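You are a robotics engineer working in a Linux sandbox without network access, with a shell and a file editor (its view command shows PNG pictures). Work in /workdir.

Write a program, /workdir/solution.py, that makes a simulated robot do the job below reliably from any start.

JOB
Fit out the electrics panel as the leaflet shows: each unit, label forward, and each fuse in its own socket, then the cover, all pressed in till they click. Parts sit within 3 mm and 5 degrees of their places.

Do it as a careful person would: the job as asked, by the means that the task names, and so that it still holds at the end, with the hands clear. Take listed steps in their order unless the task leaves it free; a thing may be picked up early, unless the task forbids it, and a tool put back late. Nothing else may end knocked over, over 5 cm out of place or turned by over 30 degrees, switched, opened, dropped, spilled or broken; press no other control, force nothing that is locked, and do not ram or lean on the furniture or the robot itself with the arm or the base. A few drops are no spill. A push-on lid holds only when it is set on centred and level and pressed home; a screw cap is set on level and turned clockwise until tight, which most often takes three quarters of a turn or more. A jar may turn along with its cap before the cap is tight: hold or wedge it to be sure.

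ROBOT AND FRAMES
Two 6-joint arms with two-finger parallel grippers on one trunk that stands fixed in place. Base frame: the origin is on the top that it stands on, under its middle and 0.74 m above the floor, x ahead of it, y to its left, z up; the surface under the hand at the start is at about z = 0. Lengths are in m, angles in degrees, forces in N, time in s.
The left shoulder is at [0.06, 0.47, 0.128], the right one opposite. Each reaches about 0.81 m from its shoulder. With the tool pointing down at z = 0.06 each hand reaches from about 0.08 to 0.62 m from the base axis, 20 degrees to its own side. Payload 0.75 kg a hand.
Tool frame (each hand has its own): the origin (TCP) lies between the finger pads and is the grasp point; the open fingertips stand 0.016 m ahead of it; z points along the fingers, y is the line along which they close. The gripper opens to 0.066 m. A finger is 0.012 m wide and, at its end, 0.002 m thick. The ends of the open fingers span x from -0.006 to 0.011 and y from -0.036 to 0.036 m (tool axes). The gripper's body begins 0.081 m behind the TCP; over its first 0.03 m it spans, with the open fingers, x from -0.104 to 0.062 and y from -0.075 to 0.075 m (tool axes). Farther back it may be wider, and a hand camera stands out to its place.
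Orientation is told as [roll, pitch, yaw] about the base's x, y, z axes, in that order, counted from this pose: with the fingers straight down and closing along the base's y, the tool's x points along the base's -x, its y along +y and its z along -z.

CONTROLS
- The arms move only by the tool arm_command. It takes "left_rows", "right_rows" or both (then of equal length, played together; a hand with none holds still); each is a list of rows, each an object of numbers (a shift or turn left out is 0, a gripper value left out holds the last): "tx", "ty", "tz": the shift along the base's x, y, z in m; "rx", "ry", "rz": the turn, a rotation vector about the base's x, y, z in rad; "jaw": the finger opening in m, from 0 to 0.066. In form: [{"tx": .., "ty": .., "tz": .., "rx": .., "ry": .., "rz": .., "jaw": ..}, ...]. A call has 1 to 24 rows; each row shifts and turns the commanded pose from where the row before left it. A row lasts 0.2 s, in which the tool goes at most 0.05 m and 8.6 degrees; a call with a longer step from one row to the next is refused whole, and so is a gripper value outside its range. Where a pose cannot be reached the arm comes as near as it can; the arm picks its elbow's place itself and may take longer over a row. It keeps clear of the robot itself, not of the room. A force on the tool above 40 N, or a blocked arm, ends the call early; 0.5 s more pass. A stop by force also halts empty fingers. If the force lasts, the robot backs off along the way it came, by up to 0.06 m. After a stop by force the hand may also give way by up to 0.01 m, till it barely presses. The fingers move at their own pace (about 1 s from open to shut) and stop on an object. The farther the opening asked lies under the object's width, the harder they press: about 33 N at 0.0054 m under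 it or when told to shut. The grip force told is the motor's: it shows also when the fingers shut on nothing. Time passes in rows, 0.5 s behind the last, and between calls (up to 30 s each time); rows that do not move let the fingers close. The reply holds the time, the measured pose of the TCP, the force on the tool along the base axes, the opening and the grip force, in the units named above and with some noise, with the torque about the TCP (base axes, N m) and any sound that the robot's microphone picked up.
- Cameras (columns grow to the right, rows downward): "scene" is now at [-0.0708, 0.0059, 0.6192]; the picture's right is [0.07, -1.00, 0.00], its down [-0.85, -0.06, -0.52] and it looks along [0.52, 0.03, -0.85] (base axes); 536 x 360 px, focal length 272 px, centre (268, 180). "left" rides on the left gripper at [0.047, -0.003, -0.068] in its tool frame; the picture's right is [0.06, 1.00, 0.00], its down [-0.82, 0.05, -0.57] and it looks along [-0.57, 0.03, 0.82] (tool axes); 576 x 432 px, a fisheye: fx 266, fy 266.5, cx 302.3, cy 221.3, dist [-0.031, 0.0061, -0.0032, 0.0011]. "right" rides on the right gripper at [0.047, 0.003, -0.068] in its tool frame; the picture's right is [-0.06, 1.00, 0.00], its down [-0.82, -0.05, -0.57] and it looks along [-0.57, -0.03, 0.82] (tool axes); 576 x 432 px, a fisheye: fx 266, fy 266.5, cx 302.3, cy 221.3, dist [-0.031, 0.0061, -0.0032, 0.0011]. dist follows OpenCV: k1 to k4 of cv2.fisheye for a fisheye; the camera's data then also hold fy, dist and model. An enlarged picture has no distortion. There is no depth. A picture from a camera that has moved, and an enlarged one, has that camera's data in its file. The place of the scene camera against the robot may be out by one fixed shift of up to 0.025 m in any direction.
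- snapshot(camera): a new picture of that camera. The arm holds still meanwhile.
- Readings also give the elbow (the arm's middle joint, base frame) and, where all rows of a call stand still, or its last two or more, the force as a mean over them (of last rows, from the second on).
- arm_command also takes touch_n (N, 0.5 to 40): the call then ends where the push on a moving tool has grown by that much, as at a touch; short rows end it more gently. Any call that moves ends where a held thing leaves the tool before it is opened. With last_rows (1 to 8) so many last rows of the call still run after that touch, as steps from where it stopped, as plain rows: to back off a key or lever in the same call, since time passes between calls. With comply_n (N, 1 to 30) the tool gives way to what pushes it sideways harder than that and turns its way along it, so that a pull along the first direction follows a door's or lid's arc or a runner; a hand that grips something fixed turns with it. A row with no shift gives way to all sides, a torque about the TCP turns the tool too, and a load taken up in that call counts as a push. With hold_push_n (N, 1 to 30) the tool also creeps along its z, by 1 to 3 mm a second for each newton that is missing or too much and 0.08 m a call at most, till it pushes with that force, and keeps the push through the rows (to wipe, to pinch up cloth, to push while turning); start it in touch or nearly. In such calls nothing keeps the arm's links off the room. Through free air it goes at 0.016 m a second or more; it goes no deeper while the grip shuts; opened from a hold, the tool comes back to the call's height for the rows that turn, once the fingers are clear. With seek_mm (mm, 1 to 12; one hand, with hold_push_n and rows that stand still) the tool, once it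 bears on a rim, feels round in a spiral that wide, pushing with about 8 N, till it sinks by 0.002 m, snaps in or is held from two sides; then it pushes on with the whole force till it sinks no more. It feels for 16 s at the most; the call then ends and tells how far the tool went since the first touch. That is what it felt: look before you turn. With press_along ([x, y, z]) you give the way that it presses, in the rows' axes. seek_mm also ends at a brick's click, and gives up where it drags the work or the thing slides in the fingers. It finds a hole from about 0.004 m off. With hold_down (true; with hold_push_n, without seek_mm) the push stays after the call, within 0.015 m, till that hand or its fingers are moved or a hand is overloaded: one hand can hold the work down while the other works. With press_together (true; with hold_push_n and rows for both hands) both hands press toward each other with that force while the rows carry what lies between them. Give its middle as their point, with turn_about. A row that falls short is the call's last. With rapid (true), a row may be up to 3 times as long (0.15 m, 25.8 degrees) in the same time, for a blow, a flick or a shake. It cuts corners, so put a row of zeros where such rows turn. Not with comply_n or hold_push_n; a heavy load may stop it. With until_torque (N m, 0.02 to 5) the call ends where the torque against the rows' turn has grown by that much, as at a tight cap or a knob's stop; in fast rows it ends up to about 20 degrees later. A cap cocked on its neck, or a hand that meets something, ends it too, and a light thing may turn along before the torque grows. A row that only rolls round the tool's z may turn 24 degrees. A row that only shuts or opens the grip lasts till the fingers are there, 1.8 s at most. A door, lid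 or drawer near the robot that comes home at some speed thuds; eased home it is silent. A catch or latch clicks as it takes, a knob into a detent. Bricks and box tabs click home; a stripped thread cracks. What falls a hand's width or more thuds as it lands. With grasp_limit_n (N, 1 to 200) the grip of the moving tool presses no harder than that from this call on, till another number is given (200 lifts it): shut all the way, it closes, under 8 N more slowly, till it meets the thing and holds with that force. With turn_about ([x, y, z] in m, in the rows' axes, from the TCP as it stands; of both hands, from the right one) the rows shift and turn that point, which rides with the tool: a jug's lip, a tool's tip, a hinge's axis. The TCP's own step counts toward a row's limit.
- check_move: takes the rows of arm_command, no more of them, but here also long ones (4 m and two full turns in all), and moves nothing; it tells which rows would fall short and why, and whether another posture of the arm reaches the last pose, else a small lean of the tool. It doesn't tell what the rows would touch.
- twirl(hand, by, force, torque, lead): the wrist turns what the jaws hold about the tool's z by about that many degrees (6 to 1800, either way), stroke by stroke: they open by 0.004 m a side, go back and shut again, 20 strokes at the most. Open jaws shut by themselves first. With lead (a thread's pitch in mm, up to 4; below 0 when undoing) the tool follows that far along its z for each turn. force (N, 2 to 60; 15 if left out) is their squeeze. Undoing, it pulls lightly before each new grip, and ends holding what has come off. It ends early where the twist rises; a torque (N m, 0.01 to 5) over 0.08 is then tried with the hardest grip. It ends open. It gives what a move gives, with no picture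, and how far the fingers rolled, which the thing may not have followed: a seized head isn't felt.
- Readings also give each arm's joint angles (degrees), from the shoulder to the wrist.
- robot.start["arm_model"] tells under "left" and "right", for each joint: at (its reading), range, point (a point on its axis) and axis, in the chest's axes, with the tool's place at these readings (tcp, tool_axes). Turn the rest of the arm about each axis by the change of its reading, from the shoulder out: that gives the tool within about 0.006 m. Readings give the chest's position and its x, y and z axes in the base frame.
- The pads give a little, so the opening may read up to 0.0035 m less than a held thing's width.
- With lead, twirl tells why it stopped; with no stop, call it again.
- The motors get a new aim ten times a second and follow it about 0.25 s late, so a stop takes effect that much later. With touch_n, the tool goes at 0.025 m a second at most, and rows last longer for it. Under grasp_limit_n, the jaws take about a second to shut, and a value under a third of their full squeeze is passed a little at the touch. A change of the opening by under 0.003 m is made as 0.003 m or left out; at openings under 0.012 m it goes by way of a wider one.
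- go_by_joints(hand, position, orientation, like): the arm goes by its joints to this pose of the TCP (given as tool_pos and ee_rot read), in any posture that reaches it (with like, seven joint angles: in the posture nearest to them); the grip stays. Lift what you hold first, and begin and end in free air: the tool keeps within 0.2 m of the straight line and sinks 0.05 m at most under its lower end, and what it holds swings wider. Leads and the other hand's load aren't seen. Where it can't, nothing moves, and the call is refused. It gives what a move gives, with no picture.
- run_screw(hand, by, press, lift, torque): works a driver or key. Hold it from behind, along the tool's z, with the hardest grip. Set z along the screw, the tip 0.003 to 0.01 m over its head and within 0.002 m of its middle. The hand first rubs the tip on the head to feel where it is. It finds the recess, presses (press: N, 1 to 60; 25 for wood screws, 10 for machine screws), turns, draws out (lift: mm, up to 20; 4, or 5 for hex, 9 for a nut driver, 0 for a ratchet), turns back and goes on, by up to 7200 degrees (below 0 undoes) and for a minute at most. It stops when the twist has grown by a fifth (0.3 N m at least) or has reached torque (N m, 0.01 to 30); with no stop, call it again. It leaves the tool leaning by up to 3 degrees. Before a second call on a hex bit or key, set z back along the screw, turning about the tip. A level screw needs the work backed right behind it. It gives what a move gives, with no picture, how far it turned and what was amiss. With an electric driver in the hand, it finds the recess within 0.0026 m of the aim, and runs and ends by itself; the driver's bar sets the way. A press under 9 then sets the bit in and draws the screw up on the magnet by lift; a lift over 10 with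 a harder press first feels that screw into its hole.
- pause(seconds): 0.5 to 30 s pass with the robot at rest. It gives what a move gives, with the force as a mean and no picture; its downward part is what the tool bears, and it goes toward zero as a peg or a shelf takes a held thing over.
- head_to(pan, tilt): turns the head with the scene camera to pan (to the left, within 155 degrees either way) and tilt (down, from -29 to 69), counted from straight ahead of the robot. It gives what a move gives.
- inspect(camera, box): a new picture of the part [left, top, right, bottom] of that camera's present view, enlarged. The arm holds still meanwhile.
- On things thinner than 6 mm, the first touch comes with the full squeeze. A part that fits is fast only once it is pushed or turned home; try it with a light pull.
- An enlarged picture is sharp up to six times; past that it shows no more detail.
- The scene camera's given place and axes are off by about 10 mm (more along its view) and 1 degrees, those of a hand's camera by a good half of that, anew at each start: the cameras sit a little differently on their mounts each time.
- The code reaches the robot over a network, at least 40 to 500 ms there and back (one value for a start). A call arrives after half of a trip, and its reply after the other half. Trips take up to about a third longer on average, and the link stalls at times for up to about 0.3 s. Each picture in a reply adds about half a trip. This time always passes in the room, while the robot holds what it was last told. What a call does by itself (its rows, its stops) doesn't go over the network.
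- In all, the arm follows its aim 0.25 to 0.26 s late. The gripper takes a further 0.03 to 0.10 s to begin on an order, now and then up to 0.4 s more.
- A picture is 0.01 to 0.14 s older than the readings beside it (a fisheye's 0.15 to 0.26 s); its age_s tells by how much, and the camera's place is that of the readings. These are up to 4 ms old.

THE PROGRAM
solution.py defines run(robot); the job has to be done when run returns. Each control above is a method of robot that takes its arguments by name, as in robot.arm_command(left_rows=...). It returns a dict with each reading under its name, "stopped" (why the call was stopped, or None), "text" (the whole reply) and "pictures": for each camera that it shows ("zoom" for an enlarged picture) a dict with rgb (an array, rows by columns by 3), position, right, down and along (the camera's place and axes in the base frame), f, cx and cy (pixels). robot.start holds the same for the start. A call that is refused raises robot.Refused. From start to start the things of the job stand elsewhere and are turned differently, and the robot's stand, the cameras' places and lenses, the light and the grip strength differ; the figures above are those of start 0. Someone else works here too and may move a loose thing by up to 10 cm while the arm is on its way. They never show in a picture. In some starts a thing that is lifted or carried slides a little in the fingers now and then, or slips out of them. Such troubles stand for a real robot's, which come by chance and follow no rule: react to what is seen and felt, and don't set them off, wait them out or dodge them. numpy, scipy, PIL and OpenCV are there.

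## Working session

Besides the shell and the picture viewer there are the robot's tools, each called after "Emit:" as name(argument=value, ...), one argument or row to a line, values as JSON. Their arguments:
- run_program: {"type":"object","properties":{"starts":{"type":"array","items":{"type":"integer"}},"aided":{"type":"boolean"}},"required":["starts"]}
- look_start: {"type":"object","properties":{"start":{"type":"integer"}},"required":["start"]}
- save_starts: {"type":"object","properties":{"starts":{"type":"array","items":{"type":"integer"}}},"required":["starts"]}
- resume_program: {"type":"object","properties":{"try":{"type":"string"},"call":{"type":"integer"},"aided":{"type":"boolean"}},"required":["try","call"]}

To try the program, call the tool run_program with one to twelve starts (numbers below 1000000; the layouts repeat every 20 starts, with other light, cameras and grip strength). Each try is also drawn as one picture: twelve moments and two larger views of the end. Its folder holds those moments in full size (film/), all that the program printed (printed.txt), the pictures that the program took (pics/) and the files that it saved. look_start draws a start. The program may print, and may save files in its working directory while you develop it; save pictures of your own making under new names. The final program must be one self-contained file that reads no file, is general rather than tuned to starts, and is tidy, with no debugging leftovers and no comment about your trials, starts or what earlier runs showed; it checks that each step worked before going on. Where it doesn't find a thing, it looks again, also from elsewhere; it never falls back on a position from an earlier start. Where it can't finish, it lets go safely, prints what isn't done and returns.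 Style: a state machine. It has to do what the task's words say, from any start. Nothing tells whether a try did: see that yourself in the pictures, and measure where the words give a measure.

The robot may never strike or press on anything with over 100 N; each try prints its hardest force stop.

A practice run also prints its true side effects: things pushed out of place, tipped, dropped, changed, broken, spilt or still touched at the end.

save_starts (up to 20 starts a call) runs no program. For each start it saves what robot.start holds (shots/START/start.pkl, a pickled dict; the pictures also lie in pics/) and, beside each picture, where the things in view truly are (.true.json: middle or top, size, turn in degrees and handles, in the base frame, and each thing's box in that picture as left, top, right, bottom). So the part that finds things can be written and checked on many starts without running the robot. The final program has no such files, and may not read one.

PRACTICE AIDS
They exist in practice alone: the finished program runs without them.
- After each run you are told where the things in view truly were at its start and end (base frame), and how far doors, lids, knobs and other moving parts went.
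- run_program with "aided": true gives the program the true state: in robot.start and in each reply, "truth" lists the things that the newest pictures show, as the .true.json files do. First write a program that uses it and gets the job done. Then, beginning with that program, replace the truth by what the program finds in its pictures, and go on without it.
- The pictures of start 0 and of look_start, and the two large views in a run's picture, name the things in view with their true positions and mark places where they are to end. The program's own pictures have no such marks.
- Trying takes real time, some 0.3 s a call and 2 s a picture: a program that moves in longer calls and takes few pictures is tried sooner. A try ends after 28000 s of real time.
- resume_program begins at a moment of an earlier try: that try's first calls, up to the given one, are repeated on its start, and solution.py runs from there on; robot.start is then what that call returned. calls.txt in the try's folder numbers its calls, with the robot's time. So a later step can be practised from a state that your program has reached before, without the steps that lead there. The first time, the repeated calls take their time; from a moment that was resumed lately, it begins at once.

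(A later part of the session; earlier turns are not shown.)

```bash
cd /workdir; cat src/d_vision.py
```

```text
# ---------------------------------------------------------------- fitting models to pictures

VIVID = 0.6
GRAZE = float(__import__("os").environ.get("GRAZE", 0.3))


class View:
    """An enlarged picture. T is the camera's pose in the world, told is what the robot read for it."""

    def __init__(self, picture):
        self.rgb = picture["rgb"].astype(np.float32)
        self.f, self.centre = float(picture["f"]), np.array([picture["cx"], picture["cy"]]) - 0.5
        self.size = np.array(self.rgb.shape[1::-1])
        u, _, vt = np.linalg.svd(np.array([picture["right"], picture["down"], picture["along"]]).T)
        self.told = pose(u @ vt, picture["position"])
        self.T = self.told.copy()
        self.smooth = cv2.GaussianBlur(self.rgb, (0, 0), 0.7)
        self.maps, self.cast, self.arm = {}, np.zeros(3), None

    def project(self, points):
        c = apply(inv(self.T), points)
        return self.centre + self.f * c[..., :2] / np.maximum(c[..., 2:], 1e-4)

    def rays(self, pixels):
        flat = (np.asarray(pixels, float) - self.centre) / self.f
        return unit(np.concatenate([flat, np.ones(flat.shape[:-1] + (1,))], -1)) @ self.T[:3, :3].T

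    def holds(self, pixels, margin=0):
        return ((pixels >= margin) & (pixels <= self.size - 1 - margin)).all(-1)

    def sample(self, pixels):
        pixels = pixels.astype(np.float32)
        return cv2.remap(self.smooth, pixels[..., 0], pixels[..., 1], cv2.INTER_LINEAR, borderMode=cv2.BORDER_REPLICATE)

    def direction_maps(self, step):
        """For eight directions, how well an edge of that normal shows near each pixel of the picture shrunk by step."""
        if step not in self.maps:
            gx, gy = (cv2.Sobel(self.smooth, cv2.CV_32F, *d) / 8 for d in ((1, 0), (0, 1)))
            xx, yy, xy = (gx * gx).mean(2), (gy * gy).mean(2), (gx * gy).mean(2)
            size = np.hypot(xx - yy, 2 * xy) + 1e-6
            strength = size / (size + 9.0)
            maps = []
            for a in np.arange(8) * np.pi / 4:
                m = strength * np.maximum((np.cos(a) * (xx - yy) + np.sin(a) * 2 * xy) / size, 0) ** 2
                m = cv2.dilate(m.astype(np.float32), np.ones((step + 1, step + 1), np.uint8), anchor=(step // 2, step // 2))
                m = cv2.GaussianBlur(m[::step, ::step], (0, 0), 0.6)
                maps.append(m - 0.7 * cv2.GaussianBlur(m, (0, 0), 4))
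            self.maps[step] = np.array(maps)
        return self.maps[step]


def tones(rgb):
    """Colours as two logarithmic ratios and a logarithmic brightness."""
    r, g, b = np.moveaxis(np.log(np.asarray(rgb, np.float32) + 6), -1, 0)
    return np.stack([r - g, b - g, (r + g + b) / 3], -1)


def lit(colour, normal):
    """The look of a face under light from above."""
    return colour * (0.62 + 0.38 * normal[:, 2:])


class Outline:
    """Points on those edges of a body that a view should show, with the colours expected on both sides."""

    def __init__(self, view, shape, T, others, spacing, see_through=False):
        eye = view.T[:3, 3]
        e = shape.edges
        towards = apply(inv(T), eye) - (e[:, :3] + e[:, 3:6]) / 2
        front_a, front_b = (towards * e[:, 6:9]).sum(1) > 0, (towards * e[:, 9:12]).sum(1) > 0
        bend = (e[:, 6:9] * e[:, 9:12]).sum(1)
        crease = bend < 0.85
        chosen = np.flatnonzero((front_a != front_b) | (front_a & crease) | (see_through & crease))
        a, b = e[chosen, :3], e[chosen, 3:6]
        length = np.linalg.norm(view.project(apply(T, a)) - view.project(apply(T, b)), axis=1)
        dither = (np.arange(len(a)) * 0.618) % 1
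        count = np.minimum(length / spacing + dither, 1500 / spacing).astype(int)
        row = np.repeat(np.arange(len(a)), count)
        part = (np.arange(len(row)) - np.repeat(np.cumsum(count) - count, count) + 0.5) / count[row]
        local = a[row] + part[:, None] * (b - a)[row]
        points = apply(T, local)
        pixels = view.project(points)
        keep = view.holds(pixels, 3) & ((points - eye) @ view.T[:3, 2] > 0.02)
        row, local, points, pixels = row[keep], local[keep], points[keep], pixels[keep]
        tangent = unit(view.project(apply(T, local + 1e-4 * unit(b - a)[row])) - pixels)
        normal = tangent[:, ::-1] * (1, -1)
        n = len(row)
        rays = view.rays(np.vstack([pixels - 0.25 * normal, pixels + 0.25 * normal]))
        depth, which, colour, facing = trace(([] if see_through else [(shape, T)]) + list(others), eye, rays)
        distance = np.linalg.norm(points - eye, axis=1)
        depth += 0.0004 + np.minimum(0.6 * np.tile(distance, 2) / view.f / (np.abs((facing * rays).sum(1)) + 1e-6), 0.004)
        keep = np.minimum(depth[:n], depth[n:]) > distance
        look = lit(colour, facing)
        if see_through:
            look[:] = 0
        else:
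            keep &= (np.abs(colour[:n] - colour[n:]).max(1) > 1) | ((facing[:n] * facing[n:]).sum(1) < 0.85)
        self.local, self.pixels, self.normal = local[keep], pixels[keep], normal[keep]
        self.edge = chosen[row[keep]]
        self.trust = (e[:, 12] * np.where(front_a & front_b & (bend > 0.6), 0.3, 1))[self.edge]
        self.sides = np.stack([look[:n], look[n:]], 1)[keep]
        self.known = ((which[:n] >= 0) & (which[n:] >= 0))[keep]
        self.view = view

    def measure(self, reach, width=1.5):
        """Looks along each normal for the four likeliest edges: their offsets (px) and how well they fit."""
        steps = np.arange(-reach - 2, reach + 3)
        line = self.pixels[:, None] + steps[:, None] * self.normal[:, None]
        tangent = self.normal[:, None, ::-1] * (1, -1)
        profile = sum(self.view.sample(line + k * tangent) for k in (-width, 0, width)) / 3
        slope = profile[:, 2:] - profile[:, :-2]
        expected = self.sides[:, 1] - self.sides[:, 0]
        contrast = np.linalg.norm(expected, axis=1)
        size = np.linalg.norm(slope, axis=2) + 1e-6
        agree = (slope * unit(expected)[:, None]).sum(2) / size
        sure = (np.clip((contrast - 25) / 50, 0, 1) * self.known)[:, None]
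        level = (4.0 + 0.09 * contrast * self.known)[:, None]
        left, mid, right = size[:, :-2], size[:, 1:-1], size[:, 2:]
        fits = mid ** 2 / (mid ** 2 + level ** 2) * (1 - sure + sure * np.clip(0.3 + agree[:, 1:-1], 0, 1))
        fits *= (mid >= left) & (mid > right)
        hues = tones(self.sides)[..., :2]
        for side, shown in enumerate((profile[:, :-4], profile[:, 4:])):
            vivid = np.flatnonzero((hues[:, side] ** 2).sum(1) > VIVID)
            hue = hues[vivid, side, None]
            fits[vivid] *= np.clip(2 * (tones(shown[vivid])[..., :2] * hue).sum(2) / (hue ** 2).sum(2), 0.1, 1)
        offset = steps[2:-2] + 0.5 * (left - right) / np.minimum(left - 2 * mid + right, -1e-6)
        best = np.argsort(-fits * np.exp(-0.5 * (steps[2:-2] / reach) ** 2), axis=1)[:, :4]
        self.fits = np.take_along_axis(fits, best, 1)
        self.offsets = np.where(self.fits > 0, np.take_along_axis(offset, best, 1), 0)

    def residuals(self, T, blur):
        """Distance to the edge that each point most likely belongs to, and the weight of that match."""
        moved = ((self.view.project(apply(T, self.local)) - self.pixels) * self.normal).sum(1)
        error = self.offsets - moved[:, None]
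        likely = self.fits * np.exp(-0.5 * (error / blur) ** 2)
        total = likely.sum(1)
        return (likely * error).sum(1) / (total + 1e-9), self.trust * total / (total + 0.2), likely.max(1)

    def jacobian(self, T):
        """Motion (px) of each point along its normal for small motions of the body in its own frame."""
        M = inv(self.view.T) @ T
        c = apply(M, self.local)
        g = np.c_[self.normal, -(self.normal * c[:, :2]).sum(1) / c[:, 2]] * (self.view.f / c[:, 2:]) @ M[:3, :3]
        return np.c_[g, np.cross(self.local, g)]


class Fit:
    """A fitted pose, the share of its edges that were found and the information that they gave."""

    def __init__(self, T, score=0.0, count=0, info=None):
        self.T, self.score, self.count = T, score, count
        self.info = np.zeros((6, 6)) if info is None else info


def fit_pose(views, shape, T, others=(), prior=None, reaches=(8, 3), spacing=4.0, see_through=False):
    """Moves a body till its edges lie on those in the views. prior is (pose, information in the body's frame)."""
    centre, stiffness = prior or (T, weights(20, 20))
    result = Fit(T)
    for reach in reaches:
        outlines = [Outline(v, shape, T, others, spacing, see_through) for v in views]
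        outlines = [o for o in outlines if len(o.pixels) >= 6]
        if not outlines:
            return Fit(T)
        for o in outlines:
            o.measure(reach, 4.0 if see_through else 1.5)
        for blur in np.geomspace(max(reach / 2, 1.0), max(reach / 6, 0.9), 6):
            info, pull, found = np.zeros((6, 6)), np.zeros(6), []
            for o in outlines:
                error, weight, match = o.residuals(T, blur)
                weight = weight / (blur ** 2 * max(1.0, weight.sum() / 60))
                J = o.jacobian(T)
                info += J.T @ (J * weight[:, None])
                pull += J.T @ (error * weight)
                found.append((match @ o.trust, o.trust.sum()))
            T = T @ twist(np.linalg.solve(info + stiffness, pull + stiffness @ untwist(inv(T) @ centre)))
        matched, count = np.sum(found, 0)
        result = Fit(T, matched / count, count, info)
    return result


def slide(view, outline, reach, step):
    """Slides an outline over the picture. Gives the map of how well it matches, with no shift at its middle."""
    maps = view.direction_maps(step)
    r = int(np.ceil(reach / step))
    maps = np.pad(maps, ((0, 0), (r + 1, r + 1), (r + 1, r + 1)))
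    windows = np.lib.stride_tricks.sliding_window_view(maps, (2 * r + 1, 2 * r + 1), (1, 2))
    direction = np.round(np.arctan2(outline.normal[:, 1], outline.normal[:, 0]) / (np.pi / 8)).astype(int) % 8
    u, v = (np.round(outline.pixels / step).astype(int) + 1).T
    return np.tensordot(outline.trust / outline.trust.sum(), windows[direction, v, u], 1)


def best_shifts(scores, step, count):
    """The highest peaks of a map made by slide, as (score, shift in px)."""
    scores = scores.astype(np.float32)
    v, u = np.nonzero(scores >= cv2.dilate(scores, np.ones((5, 5), np.uint8)))
    order = np.argsort(-scores[v, u])[:count]
    return [(scores[v[k], u[k]], (np.array([u[k], v[k]]) - len(scores) // 2) * step) for k in order]


def swing(view, pixel, offset):
    """The turn of the world about the camera that takes what shows at a pixel to pixel + offset."""
    a, b = view.rays([pixel, pixel + offset])
    R, eye = rot(np.cross(a, b)), view.T[:3, 3]
    return pose(R, eye - R @ eye)



def place_camera(views, others, known, reaches):
    """Fits the pose that these views share to the station. known is the information on it, in the camera's frame."""
    T = views[0].T
    A = adjoint(inv(T))
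    fit = fit_pose(views, STATION, HERE, others, (HERE, A.T @ known @ A), reaches, 5.0)
    A = adjoint(T)
    return Fit(inv(fit.T) @ T, fit.score, fit.count, A.T @ fit.info @ A)


def locate(view, others):
    """Like place_camera, for a view whose pose may be out by centimetres and several degrees."""
    guess, candidates, fits = view.T, [], []
    for roll, move in itertools.product((-6, -2, 2, 6), [(0, 0, 0), *itertools.product((-0.016, 0.016), repeat=3)]):
        view.T = guess @ shift(*move) @ turn(EZ, roll)
        outline = Outline(view, STATION, HERE, others, 6)
        if len(outline.pixels) > 20:
            candidates += [(score, inv(swing(view, outline.pixels.mean(0), offset)) @ view.T)
                           for score, offset in best_shifts(slide(view, outline, 84, 4), 4, 2)]
    for _, view.T in sorted(candidates, key=lambda c: -c[0])[:12]:
        fits.append(place_camera([view], others, weights(20, 8), (20, 14, 9, 5, 3)))
        if fits[-1].score > 0.62:
            break
    view.T = guess
    return max(fits, key=lambda fit: fit.score, default=Fit(guess))


# ---------------------------------------------------------------- finding loose parts

PATCH, CELL, SPAN, SLACK, NORMALS = 250, 5, 16, 8, 12
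PINNED = 0.0001  # A fuse is too small for its size in a picture to tell its distance, which is kept to this tolerance.


def balance(view, others):
    """Sets how a view's tones differ from the models', judged by the board and the table that it shows."""
    pixels = np.mgrid[0.03:1:0.047, 0.03:1:0.047].reshape(2, -1).T * view.size
    _, which, colour, normal = trace([TABLE, BOARD] + list(others), view.T[:3, 3], view.rays(pixels))
    ground = ((which == 0) | (which == 1)) & (normal[:, 2] > 0.9)
    if ground.sum() > 30:
        view.cast = np.median(tones(view.sample(pixels[None, ground])[0]) - tones(colour[ground]), 0)


def likeness(seen, colour):
    """How likely these tones are on a surface of that colour."""
    want = tones(colour)
    error = (seen - want).astype(np.float32)
    spread = 0.09 + 0.13 * np.hypot(*want[:2])
    along = error[..., :2] @ unit(want[:2]).astype(np.float32)
    hue = (error[..., :2] ** 2).sum(-1) - 0.6 * along ** 2 * (spread > 0.12)
    shade = (error[..., 2] + 0.15) / np.where(error[..., 2] > -0.15, 0.35, 0.45)
    return np.exp(-0.5 * (hue / spread ** 2 + shade ** 2))


def pixel_grid(view, step=1):
    return np.mgrid[:view.size[1]:step, :view.size[0]:step][::-1].transpose(1, 2, 0)


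def body_map(view, bodies):
    """Which of the bodies each pixel should show (-1 for none), and in what colour."""
    rays = view.rays(pixel_grid(view, 3) + 1)
    maps = trace(bodies, view.T[:3, 3], rays.reshape(-1, 3))[1:3]
    return [m.reshape(rays.shape[:2] + m.shape[1:]).repeat(3, 0).repeat(3, 1)[:view.size[1], :view.size[0]] for m in maps]


def colour_maps(part, view, known):
    """The chances that each pixel shows the part's body, and its plug or label. known starts with the fixtures."""
    which, colour = body_map(view, known)
    if part.clear:
        # Seen through the clear cover, wood and table are a little less red.
        red = tones(cv2.GaussianBlur(view.rgb, (0, 0), 2))[..., 0]
        tint = np.full(red.shape, 0.2, np.float32)
        for ground, drop in ((0, 0.022), (1, 0.07)):
            where = cv2.erode((which == ground).astype(np.uint8), np.ones((9, 9), np.uint8)) > 0
            if where.any():
                tint[where] = np.clip((np.percentile(red[where], 60) - red[where]) / drop - 0.2, 0, 1)
        return tint, tint * 0
    seen = tones(view.smooth) - view.cast
    body, ivory = likeness(seen, part.colour), likeness(seen, IVORY)
    total = body + ivory + likeness(seen, WOOD) + likeness(seen, GREY) + 0.3 * likeness(seen, BROWN) + 0.03
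    body *= 1 - cv2.dilate((np.abs(colour - part.colour).max(2) < 25).astype(np.uint8) * (which > 1), np.ones((5, 5), np.uint8))
    return (body / total).astype(np.float32), (ivory / total).astype(np.float32)


def facing(view, point, scale):
< truncated lines 292-402 >
...s.append(T)
            if len(guesses) == count:
                break
    return guesses


def set_down(part, T, eye):
    """Slides a part along the line of sight to the farthest place where it can lie."""
    ray = unit(apply(T, part.middle) - eye)
    T = shift(*ray * apply(T, part.shape.corners)[:, 2].min() / -ray[2]) @ T
    for _ in range(20):
        sunk = -clearance((part.shape, T), FIXTURES[1:], 0)
        if sunk < 0.0015:
            break
        T = shift(*-ray * sunk) @ T
    return T


def colour_match(part, T, patch, known):
    """How well the colours in and round a part's outline agree with it, from 0 to 1."""
    pixels = pixel_grid(patch, CELL)
    _, which, colour, _ = trace([(part.shape, T)] + known, patch.T[:3, 3], patch.rays(pixels).reshape(-1, 3))
    body, pale = (m[::CELL, ::CELL].ravel() for m in patch.colours)
    inside = which == 0
    rim = cv2.dilate(inside.reshape(pixels.shape[:2]).astype(np.uint8), np.ones((5, 5), np.uint8)).ravel() > inside
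    own = inside & (colour == part.colour).all(1)

    def contrast(values, where):
        return values[where].sum() / (where.sum() + 5) - values[rim].sum() / (rim.sum() + 5)

    return 0.6 * contrast(body, own) + 0.4 * contrast(pale, inside & ~own) if part.keyed else contrast(body, own)


def about_middle(part, info):
    """Tells information on the middle of a part in the part's own frame."""
    A = adjoint(shift(*-part.middle))
    return A.T @ info @ A


def distance_known(part, T, eye, tolerance):
    """The information that a part's distance from an eye is known to a tolerance."""
    along = np.r_[unit(apply(inv(T), eye) - part.middle), 0, 0, 0]
    return about_middle(part, np.outer(along, along) / tolerance ** 2)


def refine(part, T, patch, known, resting=True, play=(20, 12)):
    """Fits a part to a patch from a pose that may be out by play (mm, degrees). The merit counts edges and colours."""
    eye = patch.T[:3, 3]
    for last, reaches in enumerate(((8, 5), (4, 2))):
        T = set_down(part, T, eye) if resting and last else T
        tolerance = (0.003 if last else 0.01) if resting else np.inf
        if part.stands and (not resting or (last and T[2, 2] < 0.9)):
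            tolerance = PINNED
        info = about_middle(part, weights(*play)) + distance_known(part, T, eye, tolerance)
        fit = fit_pose([patch], part.shape, T, known, (T, info), reaches, 4.0, part.clear)
        T = fit.T
    level = resting and np.abs(T[2, :3]).max() > 0.999
    fit.merit = fit.score * min(fit.count / 60, 1) + colour_match(part, T, patch, known) + 0.06 * level
    return fit


def fit_flat(part, T, patch, known):
    """Fits a part that lies flat on the side that is lowest at T."""
    up = np.sign(T[2, :3]) * (np.arange(3) == np.abs(T[2, :3]).argmax())
    T = T @ shift(*part.middle) @ pose(rot(np.cross(up, T[2, :3]))) @ shift(*-part.middle)
    return refine(part, T, patch, known, True, (20, np.where(up, 12, 0.4)))


def fit_standing(part, stand, patch, known):
    """Fits a fuse that stands upright in a holder. Seen edge on, its tilt doesn't show, so this pose is favoured."""
    fit = fit_pose([patch], part.shape, stand, known, (stand, weights((3, 3, 0.1), (0.3, 0.1, 3))), (26, 13, 6, 3))
    fit.merit = 1.2 * (fit.score + colour_match(part, fit.T, patch, known))
    return fit


def nearby(part, T, patch, known):
    """A pose of a part, and that pose slid across a patch to where its edges match best."""
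    outline = Outline(patch, part.shape, T, known, 3, part.clear)
    shifts = best_shifts(slide(patch, outline, 40, 2), 2, 3) if len(outline.pixels) > 20 else []
    return [T] + [swing(patch, patch.centre, offset) @ T for _, offset in shifts]


def search_part(part, view, point, known, guesses=(), resting=True, count=12, favour=0.05):
    """Fits of a part near a point in a view, the best first. Those that bear out a guess are favoured."""
    patch = patch_for(part, view, point, known)
    starts = [start for T in guesses for start in nearby(part, T, patch, known)]
    starts += guess_poses(part, patch, point, known, count) if count else []
    fits = sorted((refine(part, T, patch, known, resting) for T in starts), key=lambda fit: -fit.merit)
    fits += [refine(part, fit.T @ part.flip, patch, known, resting) for fit in fits[:2] if count and not part.clear]
    fits.sort(key=lambda fit: -fit.merit)
    fits += [fit_flat(part, fit.T, patch, known) for fit in fits[:3] if resting and np.abs(fit.T[2, :3]).max() > 0.9]
    fits += [fit_standing(part, T, patch, known) for T in part.stands if np.linalg.norm(apply(T, part.middle) - point) < 0.02]
    return sorted(fits, key=lambda fit: -fit.merit - favour * any(alike(part, fit.T, T, 0.01, 12) for T in guesses))


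def fit_offered(part, view, T, known):
    """Fits a part that a hand, not the view's own, holds at about T."""
    patch = patch_for(part, view, apply(T, part.middle), known)
    fits = [refine(part, start, patch, known, False, (2, 0.6)) for start in nearby(part, T, patch, known)]
    return max(fits, key=lambda fit: fit.merit - np.dot((12, 0.02), gap(fit.T, T)))


def upright(part, T):
    """A pose of a resting part. The cover looks much the same upside down, and is taken to be the right way up."""
    return T @ part.flip if part.clear and T[2, 2] < -0.5 else T


def peaks(part, view, cue):
    """The places where a cue in a view is strongest over an area of a part's size, each after its strength."""
    rays = view.rays(pixel_grid(view, 3))
    places = view.T[:3, 3] + rays * (0.02 - view.T[2, 3]) / rays[..., 2:]
    size = 0.4 * part.radius * view.f / np.linalg.norm(places[len(places) // 2].mean(0) - view.T[:3, 3])
    cue = cv2.GaussianBlur(cue.astype(np.float32), (0, 0), size)[::3, ::3]
    top = (cue >= cv2.dilate(cue, np.ones((5, 5), np.uint8))) & (cue > 0.01)
    return list(zip(cue[top], places[top]))


def strongest(part, found):
    """The places of some peaks that lie at the station, the strongest first."""
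    chosen = []
    for _, place in sorted(found, key=lambda f: -f[0])[:80]:
        if -0.32 < place[0] < 0.26 and abs(place[1]) < 0.46 and all(np.linalg.norm(place - other) > 0.5 * part.radius for other in chosen):
            chosen.append(place)
    return chosen


def hints(part, views, known):
    """Places where a part may lie, judged by its colour. known starts with the fixtures."""
    found = []
    for view in views:
        which = body_map(view, known)[0]
        body, pale = colour_maps(part, view, known)
        free = np.select([which == 2, (which >= 0) & (which < len(FIXTURES))], [0.15, 1.0])
        if part.keyed:
            edges = cv2.blur(blank_known(edge_maps(view, 2.0, 3), view, known).max(0), (5, 5))
            table = cv2.dilate((which == 0).astype(np.uint8), np.ones((7, 7), np.uint8)) * likeness(tones(GREY), part.colour)
            body = body * (1 - table + 4 * np.maximum(edges - 0.1, 0)) + pale * edges
        found += peaks(part, view, free * body)
    return strongest(part, found)


def changes(part, view, before, arms):
    """Places where something has changed since an earlier view of the same scene, the arms apart."""
    change = tones(view.smooth) - tones(before.smooth)
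    change = np.linalg.norm(change - np.median(change, (0, 1)), axis=2)
    free = cv2.erode((body_map(view, arms)[0] < 0).astype(np.uint8), np.ones((25, 25), np.uint8))
    return strongest(part, peaks(part, view, free * np.clip(change - 0.05, 0, 0.3)))


def find_leaflet(view):
    """The pose of the leaflet, which stands behind the station."""
    fits = []
    for x, y in itertools.product((0.14, 0.19), (-0.12, 0, 0.12)):
        outline = Outline(view, LEAFLET, shift(x, y), FIXTURES, 3)
        for _, offset in best_shifts(slide(view, outline, 24, 2), 2, 3):
            T = shift(*on_table(view.T[:3, 3], apply(swing(view, outline.pixels.mean(0), offset), (x, y, 0))))
            fit = fit_pose([view], LEAFLET, T, FIXTURES, (T, weights((30, 30, 0.5), (0.1, 2, 5))), (10, 5, 3))
            rim = Outline(view, LEAFLET, fit.T, FIXTURES, 3)
            step = (view.sample((rim.pixels + 2 * rim.normal)[None]) - view.sample((rim.pixels - 2 * rim.normal)[None]))[0]
            paler = (step * unit(rim.sides[:, 1] - rim.sides[:, 0])).sum(1)
            fits.append((fit.score + np.clip(paler / 80, 0, 1).mean(), fit.T))
    return max(fits, key=lambda f: f[0])[1]


def nearest_twin(part, T, like):
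    """Of the poses of a part whose body looks as at T, the one that is most like another pose."""
    R = like[:3, :3].T @ T[:3, :3]
    if part.round:
        return T @ spin(2, np.arctan2(R[0, 1] - R[1, 0], R[0, 0] + R[1, 1]))
    turns = part.twins + [twin @ part.flip for twin in part.twins if part.clear]
    return T @ max(turns, key=lambda twin: np.trace(R @ twin[:3, :3]))


def find_key(part, T, view, known):
    """Which way a unit's key and label point, by where pale pixels show. Gives its pose and how clear that is."""
    patch = patch_for(part, view, apply(T, part.middle), known)
    eye, pixels = patch.T[:3, 3], pixel_grid(patch, 2).reshape(-1, 2)
    rays, seen = patch.rays(pixels), tones(patch.smooth)[::2, ::2].reshape(-1, 3)
    free = trace(known, eye, rays)[0] > np.linalg.norm(apply(T, part.middle) - eye) + part.radius
    fits = [refine(part, T @ twin, patch, known, False) for twin in part.twins] if part.round else []
    poses = [fit.T for fit in fits] or [T @ twin for twin in part.twins]
    hits = [trace([(part.shape, P)], eye, rays) for P in poses]
    body = np.array([(colour == part.colour).all(1) for _, _, colour, _ in hits]) & free
    pale = np.array([(which == 0) & ((normal * rays).sum(1) < -GRAZE) for _, which, _, normal in hits]) & ~body & free
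    if min(pale.all(0).sum(), body.all(0).sum()) < 20:
        return T, 0.0
    dark, light = (np.median(seen[where.all(0)], 0) for where in (body, pale))
    paleness = np.clip(2.2 * (seen - dark) @ (light - dark) / ((light - dark) @ (light - dark)) - 0.65, -0.5, 0.5)
    scores = (pale & body.any(0)) @ paleness
    best = scores.argmax()
    rivals = [k for k, P in enumerate(poses) if gap(P, poses[best])[1] > 45]
    margins = [(scores[best] - scores[k]) / (((pale[best] & body[k]) | (pale[k] & body[best])).sum() + 15) for k in rivals]
    note("key", part.name, scores, margins, dark, light)
    return poses[best], min(margins, default=0.0)


def read_lettering(part, T, view):
    """Turns the round unit about its axis to suit the word on its top. Gives that pose, or None if unclear."""
    top = shift(z=part.heights[1])
    if angle(T[:3, 2], view.T[:3, 3] - apply(T @ top, np.zeros(3))) > 68:
        return None
    grid = np.mgrid[-120:121, -120:121][::-1].transpose(1, 2, 0) * 0.1 * MM
    face = view.sample(view.project(apply(T @ top, np.dstack([grid, grid[..., 0] * 0])))).sum(2) + 10
    ink = 1 - face / cv2.morphologyEx(face, cv2.MORPH_CLOSE, np.ones((21, 21), np.uint8))
    turns = spin(2, np.arange(720) * 0.5 * DEG)
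    u, v = np.round(turns[:, :2, :2] @ LETTERING.T * 10 + 120).astype(int).transpose(1, 0, 2)
    scores = np.max([ink[v + dv, u + du].mean(1) for du in range(-14, 15, 2) for dv in range(-14, 15, 2)], 0)
    best = scores.argmax()
    rival = np.roll(scores, -best)[40:-40].max()
    note("lettering", best / 2, scores[best], rival)
    return T @ turns[best] if scores[best] - rival > 0.2 * (scores[best] + 0.15) else None


def label_shows(part, T, view, known):
    """Whether the place of a unit's label looks more like paper than the face above and below it: 1, -1, or 0 if unclear."""
    eye, centre, half = view.T[:3, 3], part.label.mean(0), np.ptp(part.label, axis=0) / 2
    across, up = np.mgrid[-0.9:0.91:0.06, -0.8:0.81:0.2].reshape(2, -1)
    levels = []
    for z in (up * half[2], half[2] + 0.0012 * (up + 1.8), -half[2] - 0.0012 * (up + 1.8)):
        points = apply(T, centre + np.c_[0 * z, across * half[1], z])
        pixels = view.project(points)
        free = view.holds(pixels) & (trace(known, eye, unit(points - eye))[0] > np.linalg.norm(points - eye, axis=1))
        paper = tones(view.sample(pixels[None])[0]) @ unit(tones(PAPER) - tones(part.colour))
        levels.append(np.median(paper[free]) if free.mean() > 0.4 else np.nan)
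    if angle(-T[:3, 0], eye - apply(T, centre)) > 68:
        return 0
    return int(levels[0] - np.fmax(*levels[1:]) > 0.35) - int(levels[0] - np.min(levels[1:]) < 0.15)


def read_label(part, T, view, known):
    """Turns a unit about its axis to suit where its label shows or is missing. Gives that pose, or None if unclear."""
    votes = np.array([label_shows(part, T @ twin, view, known) for twin in part.twins])
    note("label", votes)
    return T @ part.twins[votes.argmax()] if (votes == votes.max()).sum() == 1 else None


def lift_shadows(view, colour):
    """A copy of a view in which all that has the hue of a vivid colour is lit up."""
    hue, seen = tones(colour)[:2], (tones(view.smooth) - view.cast)[..., :2]
    view = copy.copy(view)
    if hue @ hue > VIVID:
        along, across = np.moveaxis(seen @ np.array([hue, hue[::-1] * (1, -1)]).T / (hue @ hue), -1, 0)
        own = np.clip((along - 0.4) / 0.35, 0, 1) * np.clip(3 - 5 * np.abs(across) / np.maximum(along, 0.1), 0, 1)
        view.rgb = view.smooth = (view.smooth + 0.55 * own[..., None] * colour).astype(np.float32)
    return view


def fit_held(part, view, known, thorough=False):
    """Fits the part that a view's own hand holds. It may have slid or swung between the fingers, but rarely far."""
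    arm, view = view.arm, lift_shadows(view, part.colour) if part.stands else view
    T, A, pinch = arm.tool() @ arm.held, adjoint(arm.held), arm.tool() @ shift(*CONTACT)
    patch = patch_for(part, view, apply(T, part.middle), known)
    small = bool(part.stands)  # The swing of a fuse hardly shows.

    def fitted(slide, reaches, play):
        start = pinch @ slide @ inv(pinch) @ T
        loose = A.T @ weights((play, 0.7, play), (0.3, 0.03, 0.3) if small else (1.5, 2 * play, 1.5)) @ A
        if small and arm.opening > 0.01:
            loose += distance_known(part, start, view.T[:3, 3], PINNED)
        fit = fit_pose([view], part.shape, start, known, (start, loose), reaches, 4.0, part.clear)
        distance, turned = gap(pinch, fit.T @ inv(T) @ pinch)
        fit.merit = fit.score + colour_match(part, fit.T, patch, known) - (6 * distance + 0.002 * turned) * (3 if small else 1)
        return fit

    slides = [HERE] + [shift(*0.005 * way) for way in (EX, -EX, EZ, -EZ)]
    slides += [turn(EY, a) for a in (-30, -14, 14, 30) if thorough or not small]
    if thorough and not small:
        found = [nearest_twin(part, fit.T, T) for fit in search_part(part, view, apply(T, part.middle), known, [], False)[:4]]
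        slides += [inv(pinch) @ P @ inv(T) @ pinch for P in found]
    fits = [fitted(HERE, (6, 3), 1)] + [fitted(slide, (28, 14, 7, 3), 5) for slide in slides]
    note("   slid?", [f.merit for f in fits])
    return max(fits, key=lambda fit: fit.merit)
```

```bash
cd /workdir; cat src/a_head.py src/c_parts.py src/c_models.py
```

```text
"""Fits out the electrics panel: four units, three fuses and the fuse cover.

Cameras and parts are located by fitting solid models to the edges in enlarged pictures. The world
frame is that of the panel: origin on the table under its middle, x away from its labelled front.
"""
import collections
import copy
import enum
import functools
import itertools
import re

import cv2
import numpy as np
from scipy.optimize import least_squares
from scipy.sparse import csr_matrix
from scipy.spatial import ConvexHull
from scipy.spatial.distance import cdist
from scipy.spatial.transform import Rotation

MM = 0.001
DEG = np.pi / 180
EX, EY, EZ = np.eye(3)


# ---------------------------------------------------------------- rigid motions

def unit(v):
    v = np.asarray(v, float)
    return v / np.maximum(np.linalg.norm(v, axis=-1, keepdims=True), 1e-12)


def rot(vector):
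    return cv2.Rodrigues(np.asarray(vector, float).reshape(3, 1))[0]


def rotvec(matrix):
    return Rotation.from_matrix(matrix[:3, :3]).as_rotvec()


def pose(rotation=None, place=(0, 0, 0)):
    T = np.eye(4)
    if rotation is not None:
        T[:3, :3] = rotation
    T[:3, 3] = place
    return T


def shift(x=0.0, y=0.0, z=0.0):
    return pose(None, (x, y, z))


def turn(axis, degrees):
    return pose(rot(np.asarray(axis) * degrees * DEG))


def inv(T):
    return pose(T[:3, :3].T, -T[:3, :3].T @ T[:3, 3])


def apply(T, points):
    return np.asarray(points) @ T[:3, :3].T + T[:3, 3]


def twist(x):
    """The motion of a shift x[:3] and a turn x[3:]."""
    return pose(rot(x[3:]), x[:3])


def untwist(T):
    return np.r_[T[:3, 3], rotvec(T)]


def gap(A, B):
    """Distance (m) and angle (degrees) between two poses."""
    return np.linalg.norm(A[:3, 3] - B[:3, 3]), np.linalg.norm(rotvec(inv(A) @ B)) / DEG


def angle(a, b):
    return np.arccos(np.clip(unit(a) @ unit(b), -1, 1)) / DEG


def area(x0, x1, y0, y1):
    return [(x, y, z) for x in (x0, x1) for y in (y0, y1) for z in (0, 0.03)]


def on_table(eye, point):
    """Where the line of sight through a point meets the table."""
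    return eye + (point - eye) * eye[2] / (eye[2] - point[2])


def weights(shift_mm, turn_deg):
    """Information matrix of a pose known to these tolerances (one number or one for each axis)."""
    sigma = np.r_[np.broadcast_to(shift_mm, 3) * MM, np.broadcast_to(turn_deg, 3) * DEG]
    return np.diag(sigma ** -2.0)


def adjoint(T):
    """Takes a small motion told in frame T to the same motion told in T's parent frame."""
    R, p = T[:3, :3], T[:3, 3]
    A = np.zeros((6, 6))
    A[:3, :3] = A[3:, 3:] = R
    A[:3, 3:] = np.cross(p, R.T).T
    return A



ALLOY, CLEAR, STEEL, COBALT = (140, 140, 145), (140, 142, 144), (170, 170, 170), (65, 105, 190)


def bevelled(half_x, half_y, z0, z1, bevel, colour):
    return Solid([(i * (half_x - a), j * (half_y - b), z) for i in (1, -1) for j in (1, -1)
                  for a, b, c in bevel * (1 - np.eye(3)) for z in (z0 + c, z1 - c)], colour)


def plug(half_x, half_y):
    """A plug with its key rib in front."""
    corners = [(i * (half_x - d), j * (half_y - d), z) for i in (1, -1) for j in (1, -1) for d, z in ((1, -0.2), (0, 0.8), (0, 12.5))]
    return [Solid(corners, IVORY), box(-half_x - 2.3, -half_x + 1, -1.5, 1.5, 1, 12.5, IVORY)]


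def label(depth, half_y, z0, z1):
    return box(-depth - 0.15, -depth + 0.5, -half_y, half_y, z0, z1, PAPER)


class Part:
    """A thing to be fitted. Its frame lies in the middle of its underside, with z up and the label toward -x.

    half_size and heights give the body that the fingers may take (mm); folds is the number of turns about z
    in which that body looks the same.
    """

    def __init__(self, name, colour, solids, seat, half_size, heights, folds=2, keyed=False, travel=12):
        self.name, self.colour, self.shape, self.keyed = name, colour, Shape(solids), keyed
        self.seat, self.travel = shift(*np.array(seat) * MM), travel * MM
        self.half_size, self.heights = np.array(half_size) * MM, np.array(heights) * MM
        self.twins = [turn(EZ, 360 * k / folds) for k in range(folds)]
        self.middle = (self.shape.low + self.shape.high) / 2
        self.radius = np.linalg.norm(self.shape.corners - self.middle, axis=1).max()
        self.clear, self.round = colour == CLEAR, folds > 4
        self.stands = [] if keyed or self.clear else STANDS
        self.flip = shift(z=self.heights.sum()) @ turn(EY, 180)
        self.label = next((solid.corners for solid in solids if tuple(solid.colour) == PAPER), None)


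def make_parts():
    fins = [slab(0, y, 12, 1.08, 12, 52, ALLOY, 1 if abs(y) > 20 else 0.4) for y in range(-21, 22, 6)]
    can = Solid([(x, y, z) for r, z in ((15, 12), (15, 42), (13, 44)) for x, y in rounded(0, 0, r, r, r, 7)], ORANGE)
    parts = [
        Part("ignition unit", COBALT, [bevelled(12, 28, 12, 56, 1.0, COBALT), label(12, 22.3, 29, 45.2)] + plug(7.1, 15.1),
             (30, 62, 41), (12, 28), (12, 56), keyed=True),
        Part("voltage regulator", ALLOY, fins + [slab(0, 0, 8, 21, 12, 52, ALLOY), label(12, 11.1, 15.6, 25.8)] + plug(8.1, 11.1),
             (30, -14, 41), (12, 22), (12, 52), keyed=True),
        Part("starter relay", BLACK, [bevelled(14, 14, 12, 40, 1.0, BLACK), label(14, 11.1, 22, 34.2)] + plug(9.1, 9.1),
             (30, -74, 41), (14, 14), (12, 40), 4, keyed=True),
        Part("flasher relay", ORANGE, [can] + plug(5.6, 8.1), (-26, 68, 41), (15, 15), (12, 44), 12, keyed=True)]
    for name, colour, y in (("red", RED, -10), ("blue", BLUE, -36), ("yellow", YELLOW, -62)):
        body = Solid([(x, y, z) for x, z in rounded(0, 13, 9.5, 6.5, 0.9, 3) for y in (-2.5, 2.5)], colour)
        solids = [body] + [slab(x, 0, 2.5, 0.4, 0, 7, STEEL, 0.5) for x in (-4.5, 4.5)]
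        parts.append(Part(name + " fuse", colour, solids, (-22, y, 45.5), (9.5, 2.5), (6.5, 19.5), travel=6.5))
        # Seen edge on, only the short edges tell where along its length a fuse is.
        edges = parts[-1].shape.edges
        edges[np.abs(edges[:, 1] - edges[:, 4]) > 0.004, 12] = 3
    shell = [slab(0, 0, 16.5, 42.5, 0, 24, CLEAR), slab(0, 0, 14.5, 40.5, 0, 22, CLEAR, 0.7)]
    return parts + [Part("fuse cover", CLEAR, shell, (-22, -36, 45), (16.5, 42.5), (0, 24), travel=7)]


PARTS = make_parts()
# The strokes of the word FLASH on the round unit's top, in mm to the right and upward.
STROKES = (((-8.8, -1.5), (-8.8, 1.75), (-6.5, 1.75)), ((-8.8, 0.1), (-6.6, 0.1)), ((-5.3, 1.9), (-5.3, -1.4), (-3, -1.4)),
           ((-2, -1.5), (-0.55, 1.8), (0.9, -1.5)), ((-1.5, -0.4), (0.4, -0.4)),
           ((4.3, 1.2), (3.2, 1.8), (2.1, 1.1), (3.2, 0.2), (4.4, -0.6), (3.2, -1.4), (2, -0.8)),
           ((5.9, 1.9), (5.9, -1.5)), ((8.7, 1.9), (8.7, -1.5)), ((5.9, 0.2), (8.7, 0.2)))
LETTERING = np.vstack([np.linspace(a, b, 6) for stroke in STROKES for a, b in itertools.pairwise(stroke)])[:, ::-1] * (1, -1)


# ---------------------------------------------------------------- the things in the room (mm)

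WOOD, BROWN, GREY, SLATE, NAVY = (185, 150, 105), (115, 75, 45), (130, 130, 132), (85, 85, 90), (65, 88, 120)
IVORY, BLACK, RUBBER, PAPER = (225, 220, 208), (45, 45, 47), (38, 38, 40), (215, 210, 205)
RED, BLUE, YELLOW, ORANGE = (210, 60, 55), (60, 110, 210), (230, 200, 50), (225, 120, 50)
BOARD_TOP, DECK_TOP, SOCKET_TOP = 14, 40, 53
HERE = np.eye(4)


def collar(x, y, half_x, half_y, wall, z0, z1, colour, chamfer=0.0, slot=0.0):
    """Four walls round a hole, the front one with a slot for a key."""
    profile = [(0, z0), (0, z1), (wall, z0), (wall - chamfer, z1), (wall, z1 - chamfer)]
    sides = [((1, 1), (1, -1)), ((1, 1), (-1, 1)), ((1, -1), (-1, -1))] + ([] if slot else [((-1, 1), (-1, -1))])
    walls = [[(x + i * (half_x - d), y + j * (half_y - d), z) for d, z in profile for i, j in side] for side in sides]
    if slot:
        walls += [[(x - half_x + d, y + j * v, z) for d, z in profile for v in (slot, half_y - d)] for j in (1, -1)]
    return [Solid(corners, colour) for corners in walls]


def slab(x, y, half_x, half_y, z0, z1, colour, trust=1.0):
    return box(x - half_x, x + half_x, y - half_y, y + half_y, z0, z1, colour, trust)


def make_panel():
    solids = [prism(rounded(0, 0, 70, 112, 8), BOARD_TOP, 23.8, NAVY), prism(rounded(0, 0, 61, 104, 5), 23, DECK_TOP, SLATE, 0),
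              box(60, 71, -35, 98, 22, 38, BLACK, 0), slab(-22, -36, 16.5, 42.5, DECK_TOP, 44.7, BLACK, 0.5),
              prism(rounded(-22, -36, 14, 40, 2, 2), DECK_TOP, 51.9, BLACK, 0.5)]
    for x, y, half_x, half_y in ((30, 62, 10.5, 18.5), (30, -14, 11.5, 14.5), (30, -74, 12.5, 12.5), (-26, 68, 9, 11.5)):
        solids += collar(x, y, half_x, half_y, 3.2, DECK_TOP, SOCKET_TOP, IVORY, 1.2, 2.4)
    for y, colour in ((-10, RED), (-36, BLUE), (-62, YELLOW)):
        solids += [slab(-22, y, 10.4, 3.7, 51, 51.95, IVORY), slab(-48, y, 5.5, 9, DECK_TOP - 1, DECK_TOP + 0.1, colour)]
    return Shape(solids)


TABLE = (Shape([box(-600, 500, -750, 750, -40, 0, GREY, 0)]), HERE)
BOARD = (Shape([slab(0, 0, 139.6, 299.7, 0, BOARD_TOP - 0.4, WOOD)]), HERE)
PANEL = (make_panel(), HERE)
NESTS = [(Shape(collar(*nest, 5.2, BOARD_TOP - 0.4, 26.7, BROWN)), HERE)
         for nest in ((60, 180, 16.1, 16.8), (-15, 245, 15.1, 17.1), (60, -205, 20.8, 15.1), (-25, -255, 13.8, 13.6))]
HOLDERS = [(Shape(collar(x, y, 12.8, 6.1, 5.2, BOARD_TOP - 0.4, 25.9, BROWN)), HERE) for x, y in ((-80, -160), (-15, 165), (-80, -205))]
STANDS = [shift(*(holder.low + holder.high)[:2] / 2, 0.0195) for holder, _ in HOLDERS]
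FIXTURES = [TABLE, BOARD, PANEL] + NESTS + HOLDERS
STATION = Shape([solid for shape, _ in FIXTURES for solid in shape.solids])
LEAFLET = Shape([Solid([(x + d, y, z) for x, z in ((0, 0), (135, 265)) for y in (-210, 210) for d in (0, 3)], PAPER)])
MAST = Solid([(x, y, z) for x, z in ((-100, 0), (22, 0), (22, 130), (-10, 340), (-100, 340)) for y in (-22, 22)], BLACK, 0)
TRUNK = [Shape([MAST, prism(rounded(0, 0, 50, 50, 50, 3), 0, 20, BLACK, 0)])] + [
    Shape([prism(rounded(60, y, 112, 112, 66, 1), 0, 20, BLACK, 0), prism(rounded(60, y, 72, 72, 72, 3), 0, 110, BLACK, 0)])
    for y in (-470, 470)]


def finger_solids(opening):
    solids = []
    for side in (1, -1):
        tip = [(x, y, 16) for x in (-1.5, 8.5) for y in (-0.1, 1.5)] + [(x, y, -35) for x in (-20.6, 18.2) for y in (5.1, 24.6)]
        root = [(x, y, z) for x0, x1, z in ((-22, 19, -32), (-29, 31, -48), (-26, 28, -62), (-25, 20, -81))
                for x in (x0, x1) for y in (4.6 if z > -40 else 1.5, 25)]
        for corners, trust in ((tip, 1), (root, 0)):
            solids.append(Solid([(x, side * (y + opening / 2), z) for x, y, z in corners], RUBBER, trust))
    return solids


@functools.cache
def fingers_at(tenths):
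    return Shape(finger_solids(tenths / 10))


def fingers(opening):
    """The two fingers in the tool frame at an opening in m."""
    return fingers_at(int(round(opening / MM * 10)))


PALM = Shape([box(-26, 26, -75, 75, -112, -81, RUBBER, 0), box(-35, 30, -38, 38, -150, -100, RUBBER, 0),
              box(20, 66, -16, 16, -95, -58, RUBBER, 0), box(-114, -58, -27, 27, -142, -92, RUBBER, 0),
              box(-75, -20, -18, 18, -148, -112, RUBBER, 0)])
# The upper arm, the two halves of the forearm and the wrist, each in the frame of the joint that it follows.
LINKS = {1: Shape([box(-25, 25, -32, 32, 130, 320, RUBBER, 0)]), 2: Shape([box(-25, 25, -32, 32, -25, 200, RUBBER, 0)]),
         3: Shape([box(-24, 24, -42, 42, 0, 118, RUBBER, 0)]), 4: Shape([box(-35, 35, -32, 32, -18, 65, RUBBER, 0)])}
```

```bash
cd /workdir; sed -n 290,405p src/d_vision.py
```

```text
def facing(view, point, scale):
    """A square part of a view, redrawn as by a camera that looks straight at a point, at a scale in m a pixel."""
    eye = view.T[:3, 3]
    along = unit(point - eye)
    right = unit(np.cross(view.T[:3, 1], along))
    f, middle = np.linalg.norm(point - eye) / scale, PATCH / 2
    patch = View(dict(rgb=np.zeros((PATCH, PATCH, 3)), f=f, cx=middle, cy=middle, position=eye, right=right,
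                      down=np.cross(along, right), along=along))
    pixels = view.project(eye + patch.rays(pixel_grid(patch))).astype(np.float32)
    blurred = cv2.GaussianBlur(view.rgb, (0, 0), max(0.45 * view.f / f, 0.3))
    patch.rgb = cv2.remap(blurred, pixels[..., 0], pixels[..., 1], cv2.INTER_LINEAR, borderMode=cv2.BORDER_REPLICATE)
    patch.smooth, patch.cast = cv2.GaussianBlur(patch.rgb, (0, 0), 0.6), view.cast
    return patch


def normal_bins(normals):
    return np.round(np.arctan2(normals[..., 1], normals[..., 0]) / np.pi * NORMALS).astype(int) % NORMALS


def edge_maps(view, level, length):
    """For each of a fan of normals, how surely a straight edge shows at each pixel."""
    v, u = np.mgrid[-2 * length:2 * length + 1, -2 * length:2 * length + 1]
    sizes = []
    for a in np.arange(NORMALS) * np.pi / NORMALS:
        across, along = u * np.cos(a) + v * np.sin(a), v * np.cos(a) - u * np.sin(a)
        sharp, soft = (across * np.exp(-0.5 * ((across / width) ** 2 + (along / length) ** 2)) for width in (0.9, 2.5))
        kernel = sharp / (sharp * across).sum() - soft / (soft * across).sum()
        sizes.append((cv2.filter2D(view.rgb, -1, kernel) ** 2).mean(2))
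    sizes = np.array(sizes)
    around = np.array([cv2.dilate(sizes.max(0), np.ones((5, 5), np.uint8))])
    return sizes / (sizes + level ** 2) * (sizes / (around + 1e-6)) ** 2


def blank_known(maps, view, bodies):
    """Wipes the edges of known bodies from edge maps."""
    known = np.zeros(maps.shape, np.uint8)
    for k, body in enumerate(bodies):
        outline = Outline(view, *body, bodies[:k] + bodies[k + 1:], 2)
        u, v = np.round(outline.pixels).astype(int).T
        for spread in (-1, 0, 1):
            known[(normal_bins(outline.normal) + spread) % NORMALS, v, u] = 1
    return maps * (1 - np.array([cv2.dilate(m, np.ones((7, 7), np.uint8)) for m in known]))


@functools.lru_cache(maxsize=3)
def templates(part, distance):
    """A part as seen from all round: its poses in the camera's frame, and the weight that each gives to each clue."""
    scale, side = part.radius / (SPAN - 1) / CELL, 2 * SPAN + 1
    camera = View(dict(rgb=np.zeros((PATCH, PATCH, 3)), f=distance / scale, cx=PATCH / 2, cy=PATCH / 2,
                       position=np.zeros(3), right=EX, down=EY, along=EZ))
    grid = np.mgrid[-SPAN:SPAN + 1, -SPAN:SPAN + 1][::-1].reshape(2, -1).T
    rolls = np.arange(36) * 10 * DEG
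    poses, columns, values = [], [], []
    for k in range(360):
        tilt, heading = np.arccos(1 - (2 * k + 1) / 360), k * 2.39996 % (2 * np.pi)
        if heading > np.pi and not part.keyed:
            continue
        T = shift(z=distance) @ spin(1, tilt) @ spin(2, heading) @ shift(*-part.middle)
        outline = Outline(camera, part.shape, T, (), 6, part.clear)
        _, hit, colour, _ = trace([(part.shape, T)], np.zeros(3), camera.rays(camera.centre + grid * CELL))
        inside = (hit == 0).reshape(side, side).astype(np.uint8)
        rim = (cv2.dilate(inside, np.ones((5, 5), np.uint8)) > cv2.dilate(inside, np.ones((3, 3), np.uint8))).ravel()
        body = (hit == 0) & (colour == part.colour).all(1)
        pale = (hit == 0) & ~body
        even = grid.sum(1) % 2 == 0
        areas = [(body & even, NORMALS, 0.5), (rim & even, NORMALS, -0.5), (pale, NORMALS + 1, 0.3 * min(pale.sum() / 25, 1)),
                 (rim & ~even, NORMALS + 1, -0.3)]
        spots = np.vstack([(outline.pixels - camera.centre) / CELL] + [grid[mask] for mask, _, _ in areas])
        weight = np.concatenate([outline.trust / outline.trust.sum()] + [np.full(m.sum(), w / max(m.sum(), 1)) for m, _, w in areas])
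        plain = np.concatenate([np.full(m.sum(), channel) for m, channel, _ in areas])
        for R in spin(2, rolls):
            u, v = np.clip(np.round(spots @ R[:2, :2].T).astype(int) + SPAN, 0, side - 1).T
            columns.append(((np.r_[normal_bins(outline.normal @ R[:2, :2].T), plain] * side + v) * side + u).astype(np.int16))
            values.append(weight)
            poses.append(R @ T)
    matrix = csr_matrix((np.concatenate(values, dtype=np.float32), np.concatenate(columns), np.cumsum([0, *map(len, values)])),
                        (len(poses), (NORMALS + 2) * side * side))
    return np.array(poses), matrix


def alike(part, A, B, distance, degrees):
    """Whether two poses of a part differ by less than that, its look-alike turns apart."""
    return (np.linalg.norm(apply(A, part.middle) - apply(B, part.middle)) < distance
            and max(np.trace((A @ twin)[:3, :3].T @ B[:3, :3]) for twin in part.twins) > 1 + 2 * np.cos(degrees * DEG))


def patch_for(part, view, point, known):
    """The part of a view round a point at the scale of a part's templates, with its colour maps."""
    patch = facing(view, point, part.radius / (SPAN - 1) / CELL)
    patch.colours = colour_maps(part, patch, known)
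    return patch


def guess_poses(part, patch, point, known, count):
    """The poses of a part near a point that match a patch best."""
    maps = blank_known(edge_maps(patch, 0.7 if part.clear else 1.5, 4), patch, known)
    maps = [cv2.GaussianBlur(cv2.dilate(m, np.ones((CELL, CELL), np.uint8)), (0, 0), 1.5) for m in maps]
    maps = [m - cv2.blur(m, (41, 41)) for m in maps] + [cv2.blur(m, (CELL, CELL)) for m in patch.colours]
    cells = PATCH // 2 + CELL * np.arange(-SPAN - SLACK, SPAN + SLACK + 1)
    maps = np.array(maps, np.float32)[:, cells[:, None], cells]
    shifts = 2 * SLACK + 1
    clues = np.lib.stride_tricks.sliding_window_view(maps, (shifts, shifts), (1, 2)).reshape(-1, shifts * shifts)
    distance = np.linalg.norm(point - patch.T[:3, 3])
    near = 0.14 if distance < 0.28 else 0.6
    poses, matrix = templates(part, near)
    scores = matrix @ clues
    guesses = []
    for k in np.argsort(-scores.max(1))[:30 * count]:
        offset = (np.array(divmod(scores[k].argmax(), shifts))[::-1] - SLACK) * CELL
        T = swing(patch, patch.centre, offset) @ patch.T @ shift(z=distance - near) @ poses[k]
        if not any(alike(part, T, other, 0.3 * part.radius, 17) for other in guesses):
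            guesses.append(T)
            if len(guesses) == count:
                break
    return guesses
```

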